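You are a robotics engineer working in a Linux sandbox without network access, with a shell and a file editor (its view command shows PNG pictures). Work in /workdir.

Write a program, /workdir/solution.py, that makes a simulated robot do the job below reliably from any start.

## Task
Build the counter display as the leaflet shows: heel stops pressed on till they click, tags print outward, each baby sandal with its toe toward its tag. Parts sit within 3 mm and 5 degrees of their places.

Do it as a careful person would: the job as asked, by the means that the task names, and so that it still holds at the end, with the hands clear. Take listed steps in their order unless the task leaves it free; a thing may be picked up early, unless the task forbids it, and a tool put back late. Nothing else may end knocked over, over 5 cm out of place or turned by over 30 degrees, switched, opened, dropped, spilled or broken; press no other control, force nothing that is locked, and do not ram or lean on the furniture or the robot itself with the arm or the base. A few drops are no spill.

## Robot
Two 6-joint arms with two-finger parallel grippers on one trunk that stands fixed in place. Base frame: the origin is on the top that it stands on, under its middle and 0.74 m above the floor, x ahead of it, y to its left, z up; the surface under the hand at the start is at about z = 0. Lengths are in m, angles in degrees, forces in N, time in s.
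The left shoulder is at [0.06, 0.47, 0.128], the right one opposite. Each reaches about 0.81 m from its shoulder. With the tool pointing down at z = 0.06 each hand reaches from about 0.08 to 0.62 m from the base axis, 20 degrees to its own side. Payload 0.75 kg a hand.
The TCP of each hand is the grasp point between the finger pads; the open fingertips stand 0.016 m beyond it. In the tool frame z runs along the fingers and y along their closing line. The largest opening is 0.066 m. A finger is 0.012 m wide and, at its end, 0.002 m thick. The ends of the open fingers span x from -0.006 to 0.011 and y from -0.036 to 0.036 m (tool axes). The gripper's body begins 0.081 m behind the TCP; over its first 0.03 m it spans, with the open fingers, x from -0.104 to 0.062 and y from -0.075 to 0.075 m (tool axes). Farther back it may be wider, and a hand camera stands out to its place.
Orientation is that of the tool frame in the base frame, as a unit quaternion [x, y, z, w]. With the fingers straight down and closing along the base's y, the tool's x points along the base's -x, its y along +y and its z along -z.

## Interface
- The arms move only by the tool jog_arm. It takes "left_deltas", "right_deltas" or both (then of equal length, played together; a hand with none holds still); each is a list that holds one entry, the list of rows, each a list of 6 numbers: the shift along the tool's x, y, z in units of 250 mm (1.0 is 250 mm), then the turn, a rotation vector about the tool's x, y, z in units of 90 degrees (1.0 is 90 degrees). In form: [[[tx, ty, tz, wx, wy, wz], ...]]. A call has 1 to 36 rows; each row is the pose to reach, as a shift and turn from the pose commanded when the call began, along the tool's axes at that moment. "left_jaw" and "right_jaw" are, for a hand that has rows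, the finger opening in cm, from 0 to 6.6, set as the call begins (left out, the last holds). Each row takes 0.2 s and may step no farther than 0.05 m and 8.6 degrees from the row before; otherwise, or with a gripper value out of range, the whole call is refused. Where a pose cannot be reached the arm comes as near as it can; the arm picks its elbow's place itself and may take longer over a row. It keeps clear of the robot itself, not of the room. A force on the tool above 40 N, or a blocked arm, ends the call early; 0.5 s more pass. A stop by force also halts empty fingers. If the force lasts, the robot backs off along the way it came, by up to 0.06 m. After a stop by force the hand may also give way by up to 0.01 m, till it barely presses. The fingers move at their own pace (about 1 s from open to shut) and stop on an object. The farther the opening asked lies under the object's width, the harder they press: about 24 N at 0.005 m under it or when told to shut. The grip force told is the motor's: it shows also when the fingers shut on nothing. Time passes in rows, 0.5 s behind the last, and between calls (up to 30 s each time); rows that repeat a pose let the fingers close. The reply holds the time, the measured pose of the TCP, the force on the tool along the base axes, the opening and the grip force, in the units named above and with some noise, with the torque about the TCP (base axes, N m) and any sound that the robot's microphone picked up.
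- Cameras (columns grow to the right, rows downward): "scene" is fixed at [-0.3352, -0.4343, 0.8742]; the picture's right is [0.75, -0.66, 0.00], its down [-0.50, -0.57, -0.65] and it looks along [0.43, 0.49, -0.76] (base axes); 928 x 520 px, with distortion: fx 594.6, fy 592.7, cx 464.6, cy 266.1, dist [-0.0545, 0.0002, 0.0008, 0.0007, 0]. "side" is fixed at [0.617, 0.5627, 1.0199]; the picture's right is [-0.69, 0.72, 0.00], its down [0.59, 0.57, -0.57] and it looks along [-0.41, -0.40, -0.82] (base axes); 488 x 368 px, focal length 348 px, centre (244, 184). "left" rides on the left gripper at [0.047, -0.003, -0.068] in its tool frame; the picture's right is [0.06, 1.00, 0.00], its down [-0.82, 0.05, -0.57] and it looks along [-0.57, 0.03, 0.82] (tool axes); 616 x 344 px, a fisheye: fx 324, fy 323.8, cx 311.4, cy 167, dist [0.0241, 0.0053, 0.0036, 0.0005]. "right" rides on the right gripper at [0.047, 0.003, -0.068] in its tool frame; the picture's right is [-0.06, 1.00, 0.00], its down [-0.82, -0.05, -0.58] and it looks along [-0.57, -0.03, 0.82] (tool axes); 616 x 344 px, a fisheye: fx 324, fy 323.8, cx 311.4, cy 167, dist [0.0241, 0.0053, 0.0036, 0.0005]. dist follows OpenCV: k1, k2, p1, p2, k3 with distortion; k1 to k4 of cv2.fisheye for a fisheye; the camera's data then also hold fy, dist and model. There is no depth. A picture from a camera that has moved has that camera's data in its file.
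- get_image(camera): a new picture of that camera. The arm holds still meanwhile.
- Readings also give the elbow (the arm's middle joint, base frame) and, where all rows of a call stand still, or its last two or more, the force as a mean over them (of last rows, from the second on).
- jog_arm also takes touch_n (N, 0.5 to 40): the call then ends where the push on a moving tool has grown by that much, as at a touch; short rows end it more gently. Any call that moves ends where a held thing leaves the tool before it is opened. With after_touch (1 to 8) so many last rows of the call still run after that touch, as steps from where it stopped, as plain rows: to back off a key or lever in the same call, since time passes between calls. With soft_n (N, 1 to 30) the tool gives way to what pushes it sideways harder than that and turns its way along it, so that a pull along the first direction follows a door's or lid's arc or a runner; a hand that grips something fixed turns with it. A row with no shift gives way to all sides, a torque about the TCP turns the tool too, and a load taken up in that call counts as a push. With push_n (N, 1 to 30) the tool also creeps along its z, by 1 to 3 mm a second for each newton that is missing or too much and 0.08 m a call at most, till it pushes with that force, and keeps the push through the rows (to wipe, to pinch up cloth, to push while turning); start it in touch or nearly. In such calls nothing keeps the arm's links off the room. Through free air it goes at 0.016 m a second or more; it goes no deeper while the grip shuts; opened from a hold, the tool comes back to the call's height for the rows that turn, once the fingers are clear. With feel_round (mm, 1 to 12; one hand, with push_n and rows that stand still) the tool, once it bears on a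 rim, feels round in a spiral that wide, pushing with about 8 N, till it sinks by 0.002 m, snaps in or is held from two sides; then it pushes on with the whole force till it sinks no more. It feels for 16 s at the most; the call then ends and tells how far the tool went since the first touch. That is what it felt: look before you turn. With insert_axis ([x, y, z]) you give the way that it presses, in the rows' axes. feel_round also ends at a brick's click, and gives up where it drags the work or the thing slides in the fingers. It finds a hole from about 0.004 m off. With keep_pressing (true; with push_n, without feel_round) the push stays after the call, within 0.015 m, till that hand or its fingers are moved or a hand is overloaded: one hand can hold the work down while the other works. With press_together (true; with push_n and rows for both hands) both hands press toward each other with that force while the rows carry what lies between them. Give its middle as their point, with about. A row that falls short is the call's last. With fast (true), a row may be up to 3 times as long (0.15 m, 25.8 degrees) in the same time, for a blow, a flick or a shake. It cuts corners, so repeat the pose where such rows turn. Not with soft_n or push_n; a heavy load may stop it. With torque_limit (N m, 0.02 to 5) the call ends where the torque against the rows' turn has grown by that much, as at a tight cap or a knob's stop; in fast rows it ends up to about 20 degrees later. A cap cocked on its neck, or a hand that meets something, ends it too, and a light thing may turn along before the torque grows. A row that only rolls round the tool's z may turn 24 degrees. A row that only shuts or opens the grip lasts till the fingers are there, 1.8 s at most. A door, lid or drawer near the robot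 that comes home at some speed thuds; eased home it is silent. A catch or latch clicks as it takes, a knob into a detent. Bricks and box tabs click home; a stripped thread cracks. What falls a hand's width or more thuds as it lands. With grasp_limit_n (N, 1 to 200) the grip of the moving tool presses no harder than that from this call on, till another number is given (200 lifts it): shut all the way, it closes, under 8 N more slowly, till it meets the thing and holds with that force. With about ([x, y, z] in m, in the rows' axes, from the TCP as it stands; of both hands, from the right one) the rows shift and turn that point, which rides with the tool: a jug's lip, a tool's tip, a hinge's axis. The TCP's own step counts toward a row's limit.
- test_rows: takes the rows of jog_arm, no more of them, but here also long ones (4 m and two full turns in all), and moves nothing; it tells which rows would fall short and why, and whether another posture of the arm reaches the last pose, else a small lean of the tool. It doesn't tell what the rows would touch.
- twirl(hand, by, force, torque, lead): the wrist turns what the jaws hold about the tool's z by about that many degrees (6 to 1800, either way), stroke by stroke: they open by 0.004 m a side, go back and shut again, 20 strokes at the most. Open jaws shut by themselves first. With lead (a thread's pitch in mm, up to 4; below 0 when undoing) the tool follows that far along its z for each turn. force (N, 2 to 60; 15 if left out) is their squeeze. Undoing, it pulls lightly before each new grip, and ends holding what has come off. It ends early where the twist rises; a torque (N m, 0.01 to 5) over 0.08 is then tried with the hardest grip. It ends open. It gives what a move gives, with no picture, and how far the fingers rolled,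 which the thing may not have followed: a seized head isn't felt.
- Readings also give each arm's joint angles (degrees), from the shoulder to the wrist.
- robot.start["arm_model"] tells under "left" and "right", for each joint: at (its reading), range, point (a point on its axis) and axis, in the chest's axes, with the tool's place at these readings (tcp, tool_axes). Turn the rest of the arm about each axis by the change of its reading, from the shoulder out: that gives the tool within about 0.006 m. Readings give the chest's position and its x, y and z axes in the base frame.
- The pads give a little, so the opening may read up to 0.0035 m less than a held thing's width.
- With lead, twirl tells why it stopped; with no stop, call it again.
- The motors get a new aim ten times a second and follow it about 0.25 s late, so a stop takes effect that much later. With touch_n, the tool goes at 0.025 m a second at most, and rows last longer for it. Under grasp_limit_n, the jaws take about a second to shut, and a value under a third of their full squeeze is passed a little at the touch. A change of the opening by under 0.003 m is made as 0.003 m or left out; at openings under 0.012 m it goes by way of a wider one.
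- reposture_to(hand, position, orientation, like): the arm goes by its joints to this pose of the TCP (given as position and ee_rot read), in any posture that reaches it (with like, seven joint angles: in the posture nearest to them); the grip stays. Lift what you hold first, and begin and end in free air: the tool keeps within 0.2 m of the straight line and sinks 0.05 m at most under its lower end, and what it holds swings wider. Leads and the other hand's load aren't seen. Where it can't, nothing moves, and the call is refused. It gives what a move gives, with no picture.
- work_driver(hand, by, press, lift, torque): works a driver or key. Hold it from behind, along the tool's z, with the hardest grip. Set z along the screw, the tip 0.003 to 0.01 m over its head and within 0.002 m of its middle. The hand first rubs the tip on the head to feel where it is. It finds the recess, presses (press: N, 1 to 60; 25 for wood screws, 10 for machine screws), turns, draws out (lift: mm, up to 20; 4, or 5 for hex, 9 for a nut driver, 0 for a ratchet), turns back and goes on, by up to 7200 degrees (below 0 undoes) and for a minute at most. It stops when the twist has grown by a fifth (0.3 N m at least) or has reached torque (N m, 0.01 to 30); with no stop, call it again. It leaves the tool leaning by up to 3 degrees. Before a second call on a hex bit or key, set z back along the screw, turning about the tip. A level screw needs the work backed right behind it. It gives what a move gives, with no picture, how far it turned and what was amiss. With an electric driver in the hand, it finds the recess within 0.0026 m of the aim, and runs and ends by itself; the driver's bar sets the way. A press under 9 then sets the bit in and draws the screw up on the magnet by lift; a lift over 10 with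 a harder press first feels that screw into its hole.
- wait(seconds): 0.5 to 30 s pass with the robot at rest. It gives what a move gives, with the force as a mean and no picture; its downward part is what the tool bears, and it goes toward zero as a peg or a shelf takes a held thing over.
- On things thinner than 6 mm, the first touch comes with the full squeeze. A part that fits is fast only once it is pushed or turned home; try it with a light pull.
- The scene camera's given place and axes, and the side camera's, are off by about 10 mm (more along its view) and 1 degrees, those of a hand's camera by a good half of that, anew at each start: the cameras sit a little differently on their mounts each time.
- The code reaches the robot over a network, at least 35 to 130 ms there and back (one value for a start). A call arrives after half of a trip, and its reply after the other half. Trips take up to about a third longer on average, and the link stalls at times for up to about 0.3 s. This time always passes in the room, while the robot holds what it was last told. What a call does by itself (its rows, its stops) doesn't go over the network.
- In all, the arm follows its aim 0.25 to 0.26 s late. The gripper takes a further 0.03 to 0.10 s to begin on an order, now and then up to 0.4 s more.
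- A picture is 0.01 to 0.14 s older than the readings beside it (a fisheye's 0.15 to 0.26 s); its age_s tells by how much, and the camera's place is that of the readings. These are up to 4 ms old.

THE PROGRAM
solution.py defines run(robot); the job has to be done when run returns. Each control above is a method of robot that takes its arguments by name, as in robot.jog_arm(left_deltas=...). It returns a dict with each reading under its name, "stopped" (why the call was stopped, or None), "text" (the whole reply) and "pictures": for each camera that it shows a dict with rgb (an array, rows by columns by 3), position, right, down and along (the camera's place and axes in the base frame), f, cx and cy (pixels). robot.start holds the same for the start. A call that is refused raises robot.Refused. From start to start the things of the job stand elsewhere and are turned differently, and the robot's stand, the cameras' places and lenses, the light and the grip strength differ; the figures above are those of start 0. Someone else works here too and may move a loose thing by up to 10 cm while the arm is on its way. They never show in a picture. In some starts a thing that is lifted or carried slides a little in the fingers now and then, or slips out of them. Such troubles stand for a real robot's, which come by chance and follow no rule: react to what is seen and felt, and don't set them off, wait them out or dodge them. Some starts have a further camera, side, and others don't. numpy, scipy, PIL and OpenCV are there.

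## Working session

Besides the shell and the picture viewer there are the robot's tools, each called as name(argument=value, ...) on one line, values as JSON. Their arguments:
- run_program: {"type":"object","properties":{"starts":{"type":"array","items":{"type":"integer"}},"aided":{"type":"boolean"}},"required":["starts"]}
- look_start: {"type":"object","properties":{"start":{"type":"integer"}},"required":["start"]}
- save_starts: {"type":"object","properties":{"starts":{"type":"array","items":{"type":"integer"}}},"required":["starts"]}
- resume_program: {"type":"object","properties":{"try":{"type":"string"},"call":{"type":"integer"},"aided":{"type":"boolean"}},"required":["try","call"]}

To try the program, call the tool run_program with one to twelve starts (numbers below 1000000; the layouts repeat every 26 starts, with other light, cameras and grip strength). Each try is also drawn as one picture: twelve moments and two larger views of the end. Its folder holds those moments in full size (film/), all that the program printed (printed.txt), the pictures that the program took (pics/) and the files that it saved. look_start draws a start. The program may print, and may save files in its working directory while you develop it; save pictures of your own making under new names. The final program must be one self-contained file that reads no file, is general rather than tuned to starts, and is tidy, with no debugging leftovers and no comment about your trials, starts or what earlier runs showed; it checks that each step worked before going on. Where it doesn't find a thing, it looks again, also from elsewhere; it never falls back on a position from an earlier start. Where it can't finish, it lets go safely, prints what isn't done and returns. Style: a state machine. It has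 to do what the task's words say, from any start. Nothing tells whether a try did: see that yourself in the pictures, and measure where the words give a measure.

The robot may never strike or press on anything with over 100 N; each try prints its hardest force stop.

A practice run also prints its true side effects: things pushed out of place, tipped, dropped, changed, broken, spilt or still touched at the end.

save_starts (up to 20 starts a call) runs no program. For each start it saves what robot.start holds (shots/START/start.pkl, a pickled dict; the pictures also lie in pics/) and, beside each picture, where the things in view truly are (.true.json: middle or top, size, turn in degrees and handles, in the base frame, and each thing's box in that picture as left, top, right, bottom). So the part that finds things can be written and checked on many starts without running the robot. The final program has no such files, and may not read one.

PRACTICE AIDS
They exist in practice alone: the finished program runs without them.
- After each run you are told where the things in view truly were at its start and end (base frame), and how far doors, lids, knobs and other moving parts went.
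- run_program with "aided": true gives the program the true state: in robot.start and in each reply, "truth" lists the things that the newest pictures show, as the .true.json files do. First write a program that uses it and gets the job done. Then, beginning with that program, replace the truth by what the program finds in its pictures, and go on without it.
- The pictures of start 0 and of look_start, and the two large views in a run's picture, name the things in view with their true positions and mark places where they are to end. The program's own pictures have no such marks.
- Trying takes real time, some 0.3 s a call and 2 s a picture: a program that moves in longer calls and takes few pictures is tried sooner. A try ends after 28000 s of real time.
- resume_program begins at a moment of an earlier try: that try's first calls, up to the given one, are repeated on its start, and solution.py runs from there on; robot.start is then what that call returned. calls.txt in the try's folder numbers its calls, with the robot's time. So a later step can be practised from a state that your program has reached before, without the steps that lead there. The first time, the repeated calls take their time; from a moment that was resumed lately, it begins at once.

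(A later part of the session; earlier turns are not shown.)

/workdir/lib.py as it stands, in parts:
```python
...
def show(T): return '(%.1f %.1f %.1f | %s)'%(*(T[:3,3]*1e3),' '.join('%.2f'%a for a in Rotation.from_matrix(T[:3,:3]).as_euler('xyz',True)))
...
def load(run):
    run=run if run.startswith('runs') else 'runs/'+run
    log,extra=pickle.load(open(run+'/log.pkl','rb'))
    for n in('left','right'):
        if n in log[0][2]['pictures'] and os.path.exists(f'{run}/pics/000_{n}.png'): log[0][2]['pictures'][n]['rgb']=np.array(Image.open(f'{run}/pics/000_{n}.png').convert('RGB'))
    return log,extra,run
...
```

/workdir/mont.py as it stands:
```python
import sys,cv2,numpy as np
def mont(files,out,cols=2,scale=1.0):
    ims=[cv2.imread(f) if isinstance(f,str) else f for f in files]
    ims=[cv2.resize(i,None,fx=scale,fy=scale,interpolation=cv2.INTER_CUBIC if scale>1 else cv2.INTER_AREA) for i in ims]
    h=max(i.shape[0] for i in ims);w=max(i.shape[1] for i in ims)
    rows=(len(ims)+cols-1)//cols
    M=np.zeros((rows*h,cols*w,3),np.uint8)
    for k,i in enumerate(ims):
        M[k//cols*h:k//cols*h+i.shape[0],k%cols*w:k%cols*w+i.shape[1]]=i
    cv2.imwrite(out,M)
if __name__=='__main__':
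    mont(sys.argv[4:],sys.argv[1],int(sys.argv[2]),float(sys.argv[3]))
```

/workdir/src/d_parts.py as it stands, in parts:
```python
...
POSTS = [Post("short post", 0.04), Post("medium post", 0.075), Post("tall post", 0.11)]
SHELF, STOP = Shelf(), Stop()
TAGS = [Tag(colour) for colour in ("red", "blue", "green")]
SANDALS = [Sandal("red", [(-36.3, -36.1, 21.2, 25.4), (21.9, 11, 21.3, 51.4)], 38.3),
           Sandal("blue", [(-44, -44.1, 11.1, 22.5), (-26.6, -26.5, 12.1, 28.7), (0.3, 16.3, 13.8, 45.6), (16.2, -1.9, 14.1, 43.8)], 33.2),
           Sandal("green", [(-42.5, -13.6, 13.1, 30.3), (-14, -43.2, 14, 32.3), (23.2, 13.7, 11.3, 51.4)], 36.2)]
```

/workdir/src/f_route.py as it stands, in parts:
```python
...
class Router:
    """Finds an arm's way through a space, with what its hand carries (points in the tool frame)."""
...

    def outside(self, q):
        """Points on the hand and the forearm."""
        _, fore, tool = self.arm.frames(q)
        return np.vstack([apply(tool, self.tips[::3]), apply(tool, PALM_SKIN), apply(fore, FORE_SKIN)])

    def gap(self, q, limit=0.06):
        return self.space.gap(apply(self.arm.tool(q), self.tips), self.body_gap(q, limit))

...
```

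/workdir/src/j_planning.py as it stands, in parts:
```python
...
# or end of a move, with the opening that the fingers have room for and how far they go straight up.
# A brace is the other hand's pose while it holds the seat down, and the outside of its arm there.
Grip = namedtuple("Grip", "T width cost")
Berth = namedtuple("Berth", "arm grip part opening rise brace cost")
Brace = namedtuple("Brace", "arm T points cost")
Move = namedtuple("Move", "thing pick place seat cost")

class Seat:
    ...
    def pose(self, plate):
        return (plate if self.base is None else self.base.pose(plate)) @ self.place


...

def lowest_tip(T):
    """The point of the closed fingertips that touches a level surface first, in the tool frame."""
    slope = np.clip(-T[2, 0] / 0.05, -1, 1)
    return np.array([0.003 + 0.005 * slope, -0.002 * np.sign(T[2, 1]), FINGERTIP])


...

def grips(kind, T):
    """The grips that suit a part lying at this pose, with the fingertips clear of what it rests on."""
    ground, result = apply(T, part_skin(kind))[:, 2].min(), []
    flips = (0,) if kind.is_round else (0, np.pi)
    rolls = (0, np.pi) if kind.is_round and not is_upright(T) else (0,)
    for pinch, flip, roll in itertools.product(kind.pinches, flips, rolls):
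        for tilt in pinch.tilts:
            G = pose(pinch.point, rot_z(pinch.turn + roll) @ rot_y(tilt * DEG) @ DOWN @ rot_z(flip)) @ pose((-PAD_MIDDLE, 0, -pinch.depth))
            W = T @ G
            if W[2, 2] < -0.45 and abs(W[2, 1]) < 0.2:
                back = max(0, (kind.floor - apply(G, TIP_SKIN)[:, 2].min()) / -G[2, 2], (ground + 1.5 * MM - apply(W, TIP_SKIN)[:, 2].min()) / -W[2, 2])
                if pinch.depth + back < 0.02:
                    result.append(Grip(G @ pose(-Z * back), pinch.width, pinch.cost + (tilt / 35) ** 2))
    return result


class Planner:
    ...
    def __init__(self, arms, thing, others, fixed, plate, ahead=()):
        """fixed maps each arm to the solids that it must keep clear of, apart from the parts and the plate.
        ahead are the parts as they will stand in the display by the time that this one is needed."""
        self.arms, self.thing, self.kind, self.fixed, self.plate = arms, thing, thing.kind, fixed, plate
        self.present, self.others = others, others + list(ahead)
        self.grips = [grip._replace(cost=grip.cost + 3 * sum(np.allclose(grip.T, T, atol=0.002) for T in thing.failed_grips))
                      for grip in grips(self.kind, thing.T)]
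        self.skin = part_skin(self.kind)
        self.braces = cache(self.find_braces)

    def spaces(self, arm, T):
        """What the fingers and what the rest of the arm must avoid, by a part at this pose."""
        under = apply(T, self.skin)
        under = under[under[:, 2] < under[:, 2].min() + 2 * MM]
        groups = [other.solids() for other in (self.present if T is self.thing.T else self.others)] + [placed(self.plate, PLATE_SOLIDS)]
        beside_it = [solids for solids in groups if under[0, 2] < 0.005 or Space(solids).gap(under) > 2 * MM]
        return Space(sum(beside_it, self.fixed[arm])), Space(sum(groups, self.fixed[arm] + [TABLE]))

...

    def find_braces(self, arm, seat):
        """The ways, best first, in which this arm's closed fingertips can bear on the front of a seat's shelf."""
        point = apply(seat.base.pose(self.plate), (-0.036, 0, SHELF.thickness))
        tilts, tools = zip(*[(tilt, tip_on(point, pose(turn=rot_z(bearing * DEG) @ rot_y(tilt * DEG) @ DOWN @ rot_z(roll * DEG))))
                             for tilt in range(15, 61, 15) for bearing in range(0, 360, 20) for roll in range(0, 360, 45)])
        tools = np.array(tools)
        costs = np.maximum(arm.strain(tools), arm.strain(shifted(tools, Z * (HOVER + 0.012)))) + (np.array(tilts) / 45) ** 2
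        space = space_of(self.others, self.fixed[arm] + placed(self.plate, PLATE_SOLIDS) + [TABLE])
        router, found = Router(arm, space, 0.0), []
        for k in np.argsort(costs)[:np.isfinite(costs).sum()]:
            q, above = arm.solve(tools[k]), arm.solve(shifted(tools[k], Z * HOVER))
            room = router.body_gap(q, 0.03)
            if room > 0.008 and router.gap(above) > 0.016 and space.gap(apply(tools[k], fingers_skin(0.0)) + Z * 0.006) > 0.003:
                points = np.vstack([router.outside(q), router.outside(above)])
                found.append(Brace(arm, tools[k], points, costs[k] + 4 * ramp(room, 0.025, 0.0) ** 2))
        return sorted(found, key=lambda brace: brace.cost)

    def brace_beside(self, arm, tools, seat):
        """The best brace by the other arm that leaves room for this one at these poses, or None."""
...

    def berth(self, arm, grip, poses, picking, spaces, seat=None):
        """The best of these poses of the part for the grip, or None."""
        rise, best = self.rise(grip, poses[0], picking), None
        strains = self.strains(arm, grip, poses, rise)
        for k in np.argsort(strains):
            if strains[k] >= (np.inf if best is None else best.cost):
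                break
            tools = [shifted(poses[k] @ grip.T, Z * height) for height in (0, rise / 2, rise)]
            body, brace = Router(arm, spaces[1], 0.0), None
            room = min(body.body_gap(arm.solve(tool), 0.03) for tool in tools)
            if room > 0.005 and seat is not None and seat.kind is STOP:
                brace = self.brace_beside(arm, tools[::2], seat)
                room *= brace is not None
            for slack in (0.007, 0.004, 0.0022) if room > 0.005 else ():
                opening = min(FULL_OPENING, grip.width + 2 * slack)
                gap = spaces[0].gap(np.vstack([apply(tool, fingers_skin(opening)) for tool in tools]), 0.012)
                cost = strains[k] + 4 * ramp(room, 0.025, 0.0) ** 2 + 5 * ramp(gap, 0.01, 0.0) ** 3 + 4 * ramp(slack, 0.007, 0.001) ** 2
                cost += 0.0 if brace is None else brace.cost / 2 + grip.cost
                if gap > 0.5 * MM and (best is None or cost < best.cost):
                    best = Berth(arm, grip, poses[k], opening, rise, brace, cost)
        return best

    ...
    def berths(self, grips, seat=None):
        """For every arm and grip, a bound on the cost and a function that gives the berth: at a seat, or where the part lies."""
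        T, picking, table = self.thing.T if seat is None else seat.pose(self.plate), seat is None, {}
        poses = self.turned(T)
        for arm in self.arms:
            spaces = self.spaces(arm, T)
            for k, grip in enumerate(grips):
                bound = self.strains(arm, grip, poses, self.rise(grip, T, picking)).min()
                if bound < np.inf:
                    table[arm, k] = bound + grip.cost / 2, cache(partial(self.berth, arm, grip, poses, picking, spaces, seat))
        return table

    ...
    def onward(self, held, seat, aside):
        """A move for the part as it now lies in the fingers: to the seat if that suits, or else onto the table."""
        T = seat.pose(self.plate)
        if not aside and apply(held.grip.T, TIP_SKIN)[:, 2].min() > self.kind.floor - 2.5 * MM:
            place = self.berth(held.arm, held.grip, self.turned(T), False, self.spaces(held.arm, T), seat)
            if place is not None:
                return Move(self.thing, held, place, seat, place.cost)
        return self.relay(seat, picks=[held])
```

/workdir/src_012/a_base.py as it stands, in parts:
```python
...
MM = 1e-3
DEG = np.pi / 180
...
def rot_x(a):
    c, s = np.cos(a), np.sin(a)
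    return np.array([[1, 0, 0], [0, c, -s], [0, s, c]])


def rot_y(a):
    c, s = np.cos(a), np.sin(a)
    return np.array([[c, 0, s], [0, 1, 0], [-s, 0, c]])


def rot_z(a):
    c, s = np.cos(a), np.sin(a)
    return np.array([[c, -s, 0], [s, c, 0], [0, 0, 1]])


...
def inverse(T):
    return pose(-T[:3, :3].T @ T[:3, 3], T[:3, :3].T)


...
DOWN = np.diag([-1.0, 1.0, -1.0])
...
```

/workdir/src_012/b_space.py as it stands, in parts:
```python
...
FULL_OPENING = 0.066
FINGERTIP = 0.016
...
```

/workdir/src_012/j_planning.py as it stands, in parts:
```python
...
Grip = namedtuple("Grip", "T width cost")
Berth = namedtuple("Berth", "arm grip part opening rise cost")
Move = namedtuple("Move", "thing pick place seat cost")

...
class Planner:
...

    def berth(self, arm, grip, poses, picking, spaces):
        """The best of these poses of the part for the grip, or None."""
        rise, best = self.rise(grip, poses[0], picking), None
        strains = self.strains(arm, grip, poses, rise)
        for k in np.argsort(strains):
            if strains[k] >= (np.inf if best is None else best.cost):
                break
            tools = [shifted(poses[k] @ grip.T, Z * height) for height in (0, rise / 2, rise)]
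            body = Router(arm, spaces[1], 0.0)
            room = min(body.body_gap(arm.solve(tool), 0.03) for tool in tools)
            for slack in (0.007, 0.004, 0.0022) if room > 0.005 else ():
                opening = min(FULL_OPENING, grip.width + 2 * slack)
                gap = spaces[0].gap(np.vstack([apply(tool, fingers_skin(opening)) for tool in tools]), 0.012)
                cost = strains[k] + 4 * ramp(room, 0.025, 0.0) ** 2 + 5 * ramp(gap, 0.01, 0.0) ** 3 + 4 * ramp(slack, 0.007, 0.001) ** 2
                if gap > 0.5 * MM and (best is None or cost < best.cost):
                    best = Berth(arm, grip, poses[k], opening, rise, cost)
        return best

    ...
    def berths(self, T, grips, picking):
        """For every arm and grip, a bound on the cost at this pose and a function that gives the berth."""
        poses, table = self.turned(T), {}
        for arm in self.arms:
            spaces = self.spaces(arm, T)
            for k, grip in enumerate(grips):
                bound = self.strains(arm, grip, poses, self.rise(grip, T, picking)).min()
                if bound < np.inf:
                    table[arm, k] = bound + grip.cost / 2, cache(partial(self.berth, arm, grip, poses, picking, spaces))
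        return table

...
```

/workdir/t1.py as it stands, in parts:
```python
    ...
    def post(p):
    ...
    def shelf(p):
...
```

```bash
cd /workdir; ls runs | tail -20; for r in $(ls -d runs/01[3-9]* runs/02* 2>/dev/null); do echo == $r; cut -c1-200 $r/notes.txt | tail -25; done; cat dev/x1.py
```

```text
005_start0
005_start26
006_start3
007_start3
008_start3
009_start0
009_start1
010_start12
010_start14
010_start2
010_start21
010_start4
010_start9
011_start30
011_start56
012_start12
012_start21
013_start21
014_start21
015_start21
== runs/013_start21
0 t0 Traceback (most recent call last):
  File "solution.py", line 1907, in run
    try: _run(REC)
         ~~~~^^^^^
  File "solution.py", line 1847, in run
    job = Job(robot)
  File "solution.py", line 1594, in __init__
    self.arms = [Arm(robot, name) for name in ("left", "right")]
                 ~~~^^^^^^^^^^^^^
  File "solution.py", line 781, in __init__
    self.table_colour = table_colour(View(robot.start["pictures"][name], self, self.q))
                                          ~~~~~~~~~~~~~~~~~~~~~~~^^^^^^
KeyError: 'left'

0 t0 END cpu 1
== runs/014_start21
321 t550   seat v2 16/28 [-1.1  0.5  0.2 -0.   0.  -0. ]
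322 t551 down [ 0.3  0.4 22.8  0.3 -0.1 -0.1] [0.4, 1.2, 1.9] None [-0.   0.2  0.2  0.6  0.1 -0.1] []
323 t552 down [ 0.1  0.  15.1 -0.2  0.2 -0.1] [-1.4, -1.7, 2.6] None [-0.  -0.   0.6  0.4 -0.3 -0.1] []
324 t553 down [ 0.7 -1.   9.9 -0.3 -0.  -0.1] [3.3, 6.5, 1.2] None [ 0.  -0.8  0.6  0.6 -0.5 -0.2] []
325 t553   hold v3 13/16 [-0.4 -0.1  0.4  0.1  0.3 -0. ]
325 t553   seat v3 14/30 [-1.4  0.4  0.2  0.   0.  -0.1]
326 t572 feel 12 [ 2.6  1.9 -1.4  1.9 -1.5 -0.4] [5.4, 3.3, 13.2] None [-0.1  0.  -3.5  1.1  5.4 -1.3] ['the right tool went since the first touch: [0.0003, 0.0004, -0.0018]']
327 t572   hold v4 15/16 [-0.1  0.  -0.3 -0.1  0.3  0. ]
327 t572   seat v4 2/29 [ 0.4  0.   0.2 -0.  -0.   0. ]
328 t573 still [ 2.5  1.7 -1.6  1.9 -1.4 -0.6] [4.2, 4.4, 12.6] None [-0.1  0.1 -3.6  1.1  5.4 -1.4] []
329 t576 push 18 [ 5.   4.3 -2.7  3.4 -2.2 -0.8] [4.6, 3.2, 20.1] None [ 0.   0.4 -4.9  1.2  8.  -1.8] []
330 t576   hold v5 16/16 [-0.7 -0.   0.   0.1  2.9 -0. ]
330 t576   seat v5 1/28 [-0.   1.1  0.2 -0.  -0.   0.1]
331 t580 push 24 [ 9.4  8.  -5.   4.9 -3.2 -0.8] [4.5, 2.9, 25.6] None [ 0.2  0.4 -5.8  1.5 10.7 -2. ] []
332 t580   hold v6 10/16 [-1.6 -0.1  1.1  0.   2.  -0. ]
332 t580   seat v6 3/28 [-2.   0.5 -0.9  0.   0.   0. ]
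333 t584 push 30 [ 13.6  14.1 -23.5   7.1  -3.5  -2.1] [6.1, 3.3, 31.0] None [ 0.4 -0.8 -7.9  1.4 16.  -3.8] []
334 t584   hold v7 10/15 [ 0.2  0.2 -2.1 -0.   0.2  0. ]
334 t584   seat v7 1/27 [ 0.5 -0.9 -0.4  0.   0.  -0.1]
335 t585 still [ 15.2  13.1 -24.1   7.1  -3.4  -2.5] [6.2, 3.3, 32.1] None [ 0.6 -0.9 -8.   1.5 16.1 -4. ] []
336 t586   ! jog_arm None heard: snap
336 t586 open [ 14.   10.7 -35.6   6.3  -2.6  -3. ] [7.7, 7.5, 25.1] None [ 0.7 -1.7 -8.5  1.3 16.3 -4.4] ['heard: snap']
338 t589 up 40 [  8.    0.1 -32.7   2.3  -0.8  -2.9] [7.1, 7.2, 5.2] None [  0.6  -2.4 -13.3   1.5  17.4  -4.3] []
339 t589   confirm v8 5/30 [-0.5 -1.7 -1.5 -0.  -0.  -0. ]
339 t589 END cpu 3
== runs/015_start21
333 t0 0.098312571552302 0.0 0 0.03
335 t568   confirm v0 27/30 [-0.8 -0.2 -0.2  0.1  0.  -0. ]
336 t569 down [-0.4  1.5 21.6  0.1  0.1  0. ] [1.0, 0.5, 4.0] [-0.23, 0.04, -0.03] 0.0657 None [ 0.   0.   1.   0.6 -0.9  0.1]
337 t570 down [-0.9  0.3  7.  -0.2  0.2  0.2] [2.5, 7.2, 1.8] [-0.19, 0.19, -0.05] 0.0657 None [-0.  -0.8  0.7  0.4 -0.7  0.2]
338 t572 down [-0.2  0.5  4.6  0.1 -0.1 -0.2] [2.8, 7.0, 3.1] [-0.19, 0.16, -0.04] 0.0657 None [-0.1 -0.9  0.8  0.4 -0.6 -0.1]
340 t573 touch [ 0.3  0.9  4.5  0.3 -0.3 -0. ] [3.2, 9.6, 6.0] [-0.17, 0.24, -0.01] 0.0654 None [-0.2 -0.8  1.   0.6 -0.6 -0.3]
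341 t574 f 4 [-0.5  0.4  4.2  0.5 -0.1  0.1] [-0.1, -0.3, 3.7] [0.18, 0.03, 0.04] 0.0652 None [-0.2 -0.1  0.6  0.5 -0.1 -0.2]
342 t576 f 8 [-0.4 -0.   4.2  0.4 -0.1  0.1] [-1.0, -2.0, 3.7] [0.23, 0.1, 0.03] 0.0652 None [-0.2  0.2  0.8  0.7 -0.2 -0.2]
343 t577 f 12 [-0.5 -0.3  4.   0.4  0.   0. ] [3.0, 5.3, 10.7] [-0.07, 0.2, -0.06] 0.0651 None [-0.1  0.5  1.   0.7 -0.1 -0.2]
345 t578 f 15 [-0.6 -0.6  3.9  0.4  0.1 -0.1] [2.1, 7.2, 13.6] [-0.17, 0.43, -0.11] 0.065 None [-0.1  0.7  1.2  0.8 -0.2 -0.3]
346 t580 f 18 [-0.6 -0.8  3.8  0.4  0.2 -0.2] [1.1, 3.7, 14.4] [-0.19, 0.35, -0.08] 0.065 None [-0.1  0.9  1.3  0.9 -0.1 -0.3]
347 t581 f 21 [-0.7 -1.2  3.9  0.6  0.1 -0.2] [3.1, 7.5, 18.1] [-0.15, 0.54, -0.12] 0.0648 None [-0.1  1.4  1.2  1.   0.2 -0.4]
348 t583 f 24 [-0.6 -1.2  3.8  0.5  0.2 -0.2] [1.5, 1.3, 18.0] [0.04, 0.47, -0.03] 0.0647 None [-0.1  1.5  1.5  1.1  0.1 -0.4]
350 t584 f 27 [-0.7 -1.2  3.7  0.5  0.2 -0.3] [-0.2, 0.4, 18.7] [0.01, 0.42, -0.06] 0.0645 None [-0.   1.8  1.6  1.1  0.1 -0.4]
351 t585 f 30 [-0.6 -1.3  3.7  0.5  0.2 -0.3] [2.7, 5.5, 23.9] [-0.03, 0.62, -0.02] 0.0644 None [-0.   2.   1.8  1.3  0.2 -0.4]
352 t587 f 33 [-0.6 -1.6  3.6  0.6  0.3 -0.3] [1.9, 2.0, 25.2] [0.14, 0.57, 0.03] 0.0643 None [ 0.   2.3  1.9  1.3  0.3 -0.4]
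354 t588 relax [ 0.2 -1.   4.5  0.6 -0.   0.2] [0.6, 2.4, 2.6] [-0.15, 0.18, -0.11] 0.0655 None [-0.  -0.2 -0.   0.3  0.  -0. ]
355 t589 up [ 0.9  0.  30.3  0.1 -0.2  0.1] [-3.7, -8.9, -2.4] [0.2, -0.11, 0.05] 0.0657 None [ 0.1 -0.  -0.   0.5 -0.  -0.1]
356 t589   confirm v5 26/30 [ 0.4 -1.6 -0.1  0.1  0.1 -0. ]
356 t589   confirm v5 26/57 [-1.6 -2.8  2.4  0.  -0.   1.2]
356 t589 END cpu 1
def set_down(self):
    thing, arm, seat = self.move.thing, self.move.place.arm, self.move.seat
    engage = thing.kind.engage
    T = self.goal @ inverse(self.hold)
    def off(height=0.0): return difference(arm.tool() @ self.hold, shifted(self.goal, Z * height)) / np.repeat([MM, DEG], 3)
    def tell(s): note(s, off(), arm.reply[arm.name + "_force"], arm.reply['stopped'], (arm.aim-arm.q)/DEG, [l for l in arm.reply['text'].splitlines() if not re.match('(left|right|chest|t:)',l)])
    def peek():
        v=View(arm.robot.get_image(camera=arm.name)["pictures"][arm.name], arm, arm.q);note_view(v)
        h=self.hold;self.see_hold(v);self.hold=h;self.see_seat(v)
    for height in (0.014, 0.007, 0.002):
        arm.glide(shifted(T, Z * (engage + height)));tell('down')
    peek()
    axis=[float(a) for a in arm.chain.tool(arm.aim)[:3,:3].T@-Z]
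    arm.send([arm.aim]*10,push_n=12,feel_round=3,insert_axis=axis);tell('feel 12')
    peek()
    arm.send([arm.aim]*3);tell('still')
    for f in (18,24,30):
        try: arm.send([arm.aim]*15,push_n=f,insert_axis=axis)
        except Exception as e:
            note('refused',e);arm.send([arm.aim]*15,push_n=f,insert_axis=axis,feel_round=1)
        tell('push %d'%f);peek()
    arm.send([arm.aim]*3);tell('still')
    arm.set_jaw(self.move.place.opening);tell('open')
    arm.send(arm.divide(arm.aim,arm.joints(shifted(arm.tool(arm.aim),Z*.04)),.02));arm.send([arm.aim]*3);tell('up 40')
    thing.T=self.goal;self.confirm(thing,self.look(arm))
    raise KeyboardInterrupt
Job.set_down=set_down
```

```bash
cd /workdir; cp -r src src_brace; python3 - <<'EOF'
import re
p='src/j_planning.py';s=open(p).read()
s=s.replace('''# A brace is the other hand's pose while it holds the seat down, and the outside of its arm there.
''','')
s=s.replace('''Berth = namedtuple("Berth", "arm grip part opening rise brace cost")
Brace = namedtuple("Brace", "arm T points cost")
''','''Berth = namedtuple("Berth", "arm grip part opening rise cost")
''')
a=s.index('def lowest_tip(T):');b=s.index('def grips(kind, T):')
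s=s[:a]+'''def straddles():
    """Tool poses in a shelf's frame with one open fingertip on the heel stop and the other on the shelf.

    The pin lies behind the rear post, so a push on the stop alone would lever the shelf off the front post."""
    lean, result = np.arcsin(STOP.length / (FULL_OPENING + 2 * MM)), []
    for tilt, flip in itertools.product(range(-40, 41, 10), (0, np.pi)):
        R = rot_y(-lean) @ rot_x(tilt * DEG) @ rot_z(np.pi / 2) @ DOWN @ rot_z(flip)
        tip = np.array([0.003 - 0.005 * np.sign(round(R[2, 0], 3)), np.sign(R[0, 1]) * FULL_OPENING / 2, FINGERTIP])
        result.append((pose((SHELF.pin, 0, SHELF.thickness + STOP.length) - R @ tip, R), tip, (tilt / 35) ** 2))
    return result


'''+s[b:]
s=s.replace('''        self.braces = cache(self.find_braces)
''','')
a=s.index('    def find_braces(');b=s.index('    def berth(self')
s=s[:a]+s[b:]
s=s.replace('def berth(self, arm, grip, poses, picking, spaces, seat=None):','def berth(self, arm, grip, poses, picking, spaces):')
s=s.replace('body, brace = Router(arm, spaces[1], 0.0), None','body = Router(arm, spaces[1], 0.0)')
s=s.replace('''            if room > 0.005 and seat is not None and seat.kind is STOP:
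                brace = self.brace_beside(arm, tools[::2], seat)
                room *= brace is not None
''','')
s=s.replace('''                cost += 0.0 if brace is None else brace.cost / 2 + grip.cost
''','')
s=s.replace('Berth(arm, grip, poses[k], opening, rise, brace, cost)','Berth(arm, grip, poses[k], opening, rise, cost)')
s=s.replace('picking, spaces, seat))','picking, spaces))').replace('self.spaces(held.arm, T), seat)','self.spaces(held.arm, T))')
open(p,'w').write(s)
p='src/f_route.py';s=open(p).read()
a=s.index('    def outside(');b=s.index('    def gap(self, q')
s=s[:a]+s[b:]
open(p,'w').write(s)
EOF
cat > t10.py <<'EOF'
exec(open('lib.py').read())
KINDS={k.name:k for k in POSTS+[SHELF,STOP]+TAGS+SANDALS}
for run,name in (('009_start0','green tag'),('010_start4','green tag'),('010_start9','blue tag'),('010_start9','heel stop')):
    log,extra,_=load(run);P=extra['plate']
    F=pickle.load(open(f'runs/{run}/found.pkl','rb'))
    print(run,show(P))
    for n,T in F:
        if n==name: print('   ',n,show(T),'rel',show(inverse(P)@T))
EOF
python3 t10.py
```

```text
009_start0 (301.3 98.4 -0.0 | 0.01 -0.00 -0.10)
    green tag (474.2 22.8 -0.3 | -0.00 0.06 -134.88) rel (173.0 -75.3 -0.3 | -0.00 0.05 -134.78)
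010_start4 (304.7 -3.6 -0.1 | -0.00 -0.00 0.01)
    green tag (657.9 -254.1 0.5 | -0.01 0.05 104.68) rel (353.1 -250.5 0.6 | -0.00 0.05 104.67)
010_start9 (301.1 -0.3 0.0 | 0.01 0.00 0.50)
    blue tag (458.0 -101.5 -0.0 | 0.01 0.10 -150.37) rel (156.0 -102.6 -0.1 | 0.02 0.10 -150.87)
010_start9 (301.1 -0.3 0.0 | 0.01 0.00 0.50)
    heel stop (579.8 -304.6 -0.7 | 0.00 -0.01 -14.45) rel (276.1 -306.8 -0.7 | -0.00 -0.01 -14.95)
    heel stop (510.6 -317.6 -0.6 | 0.00 -0.00 -17.06) rel (206.7 -319.2 -0.7 | -0.00 -0.01 -17.56)
    heel stop (458.3 -7.1 -0.7 | -0.00 -0.03 3.34) rel (157.2 -8.3 -0.7 | -0.01 -0.03 2.84)
```

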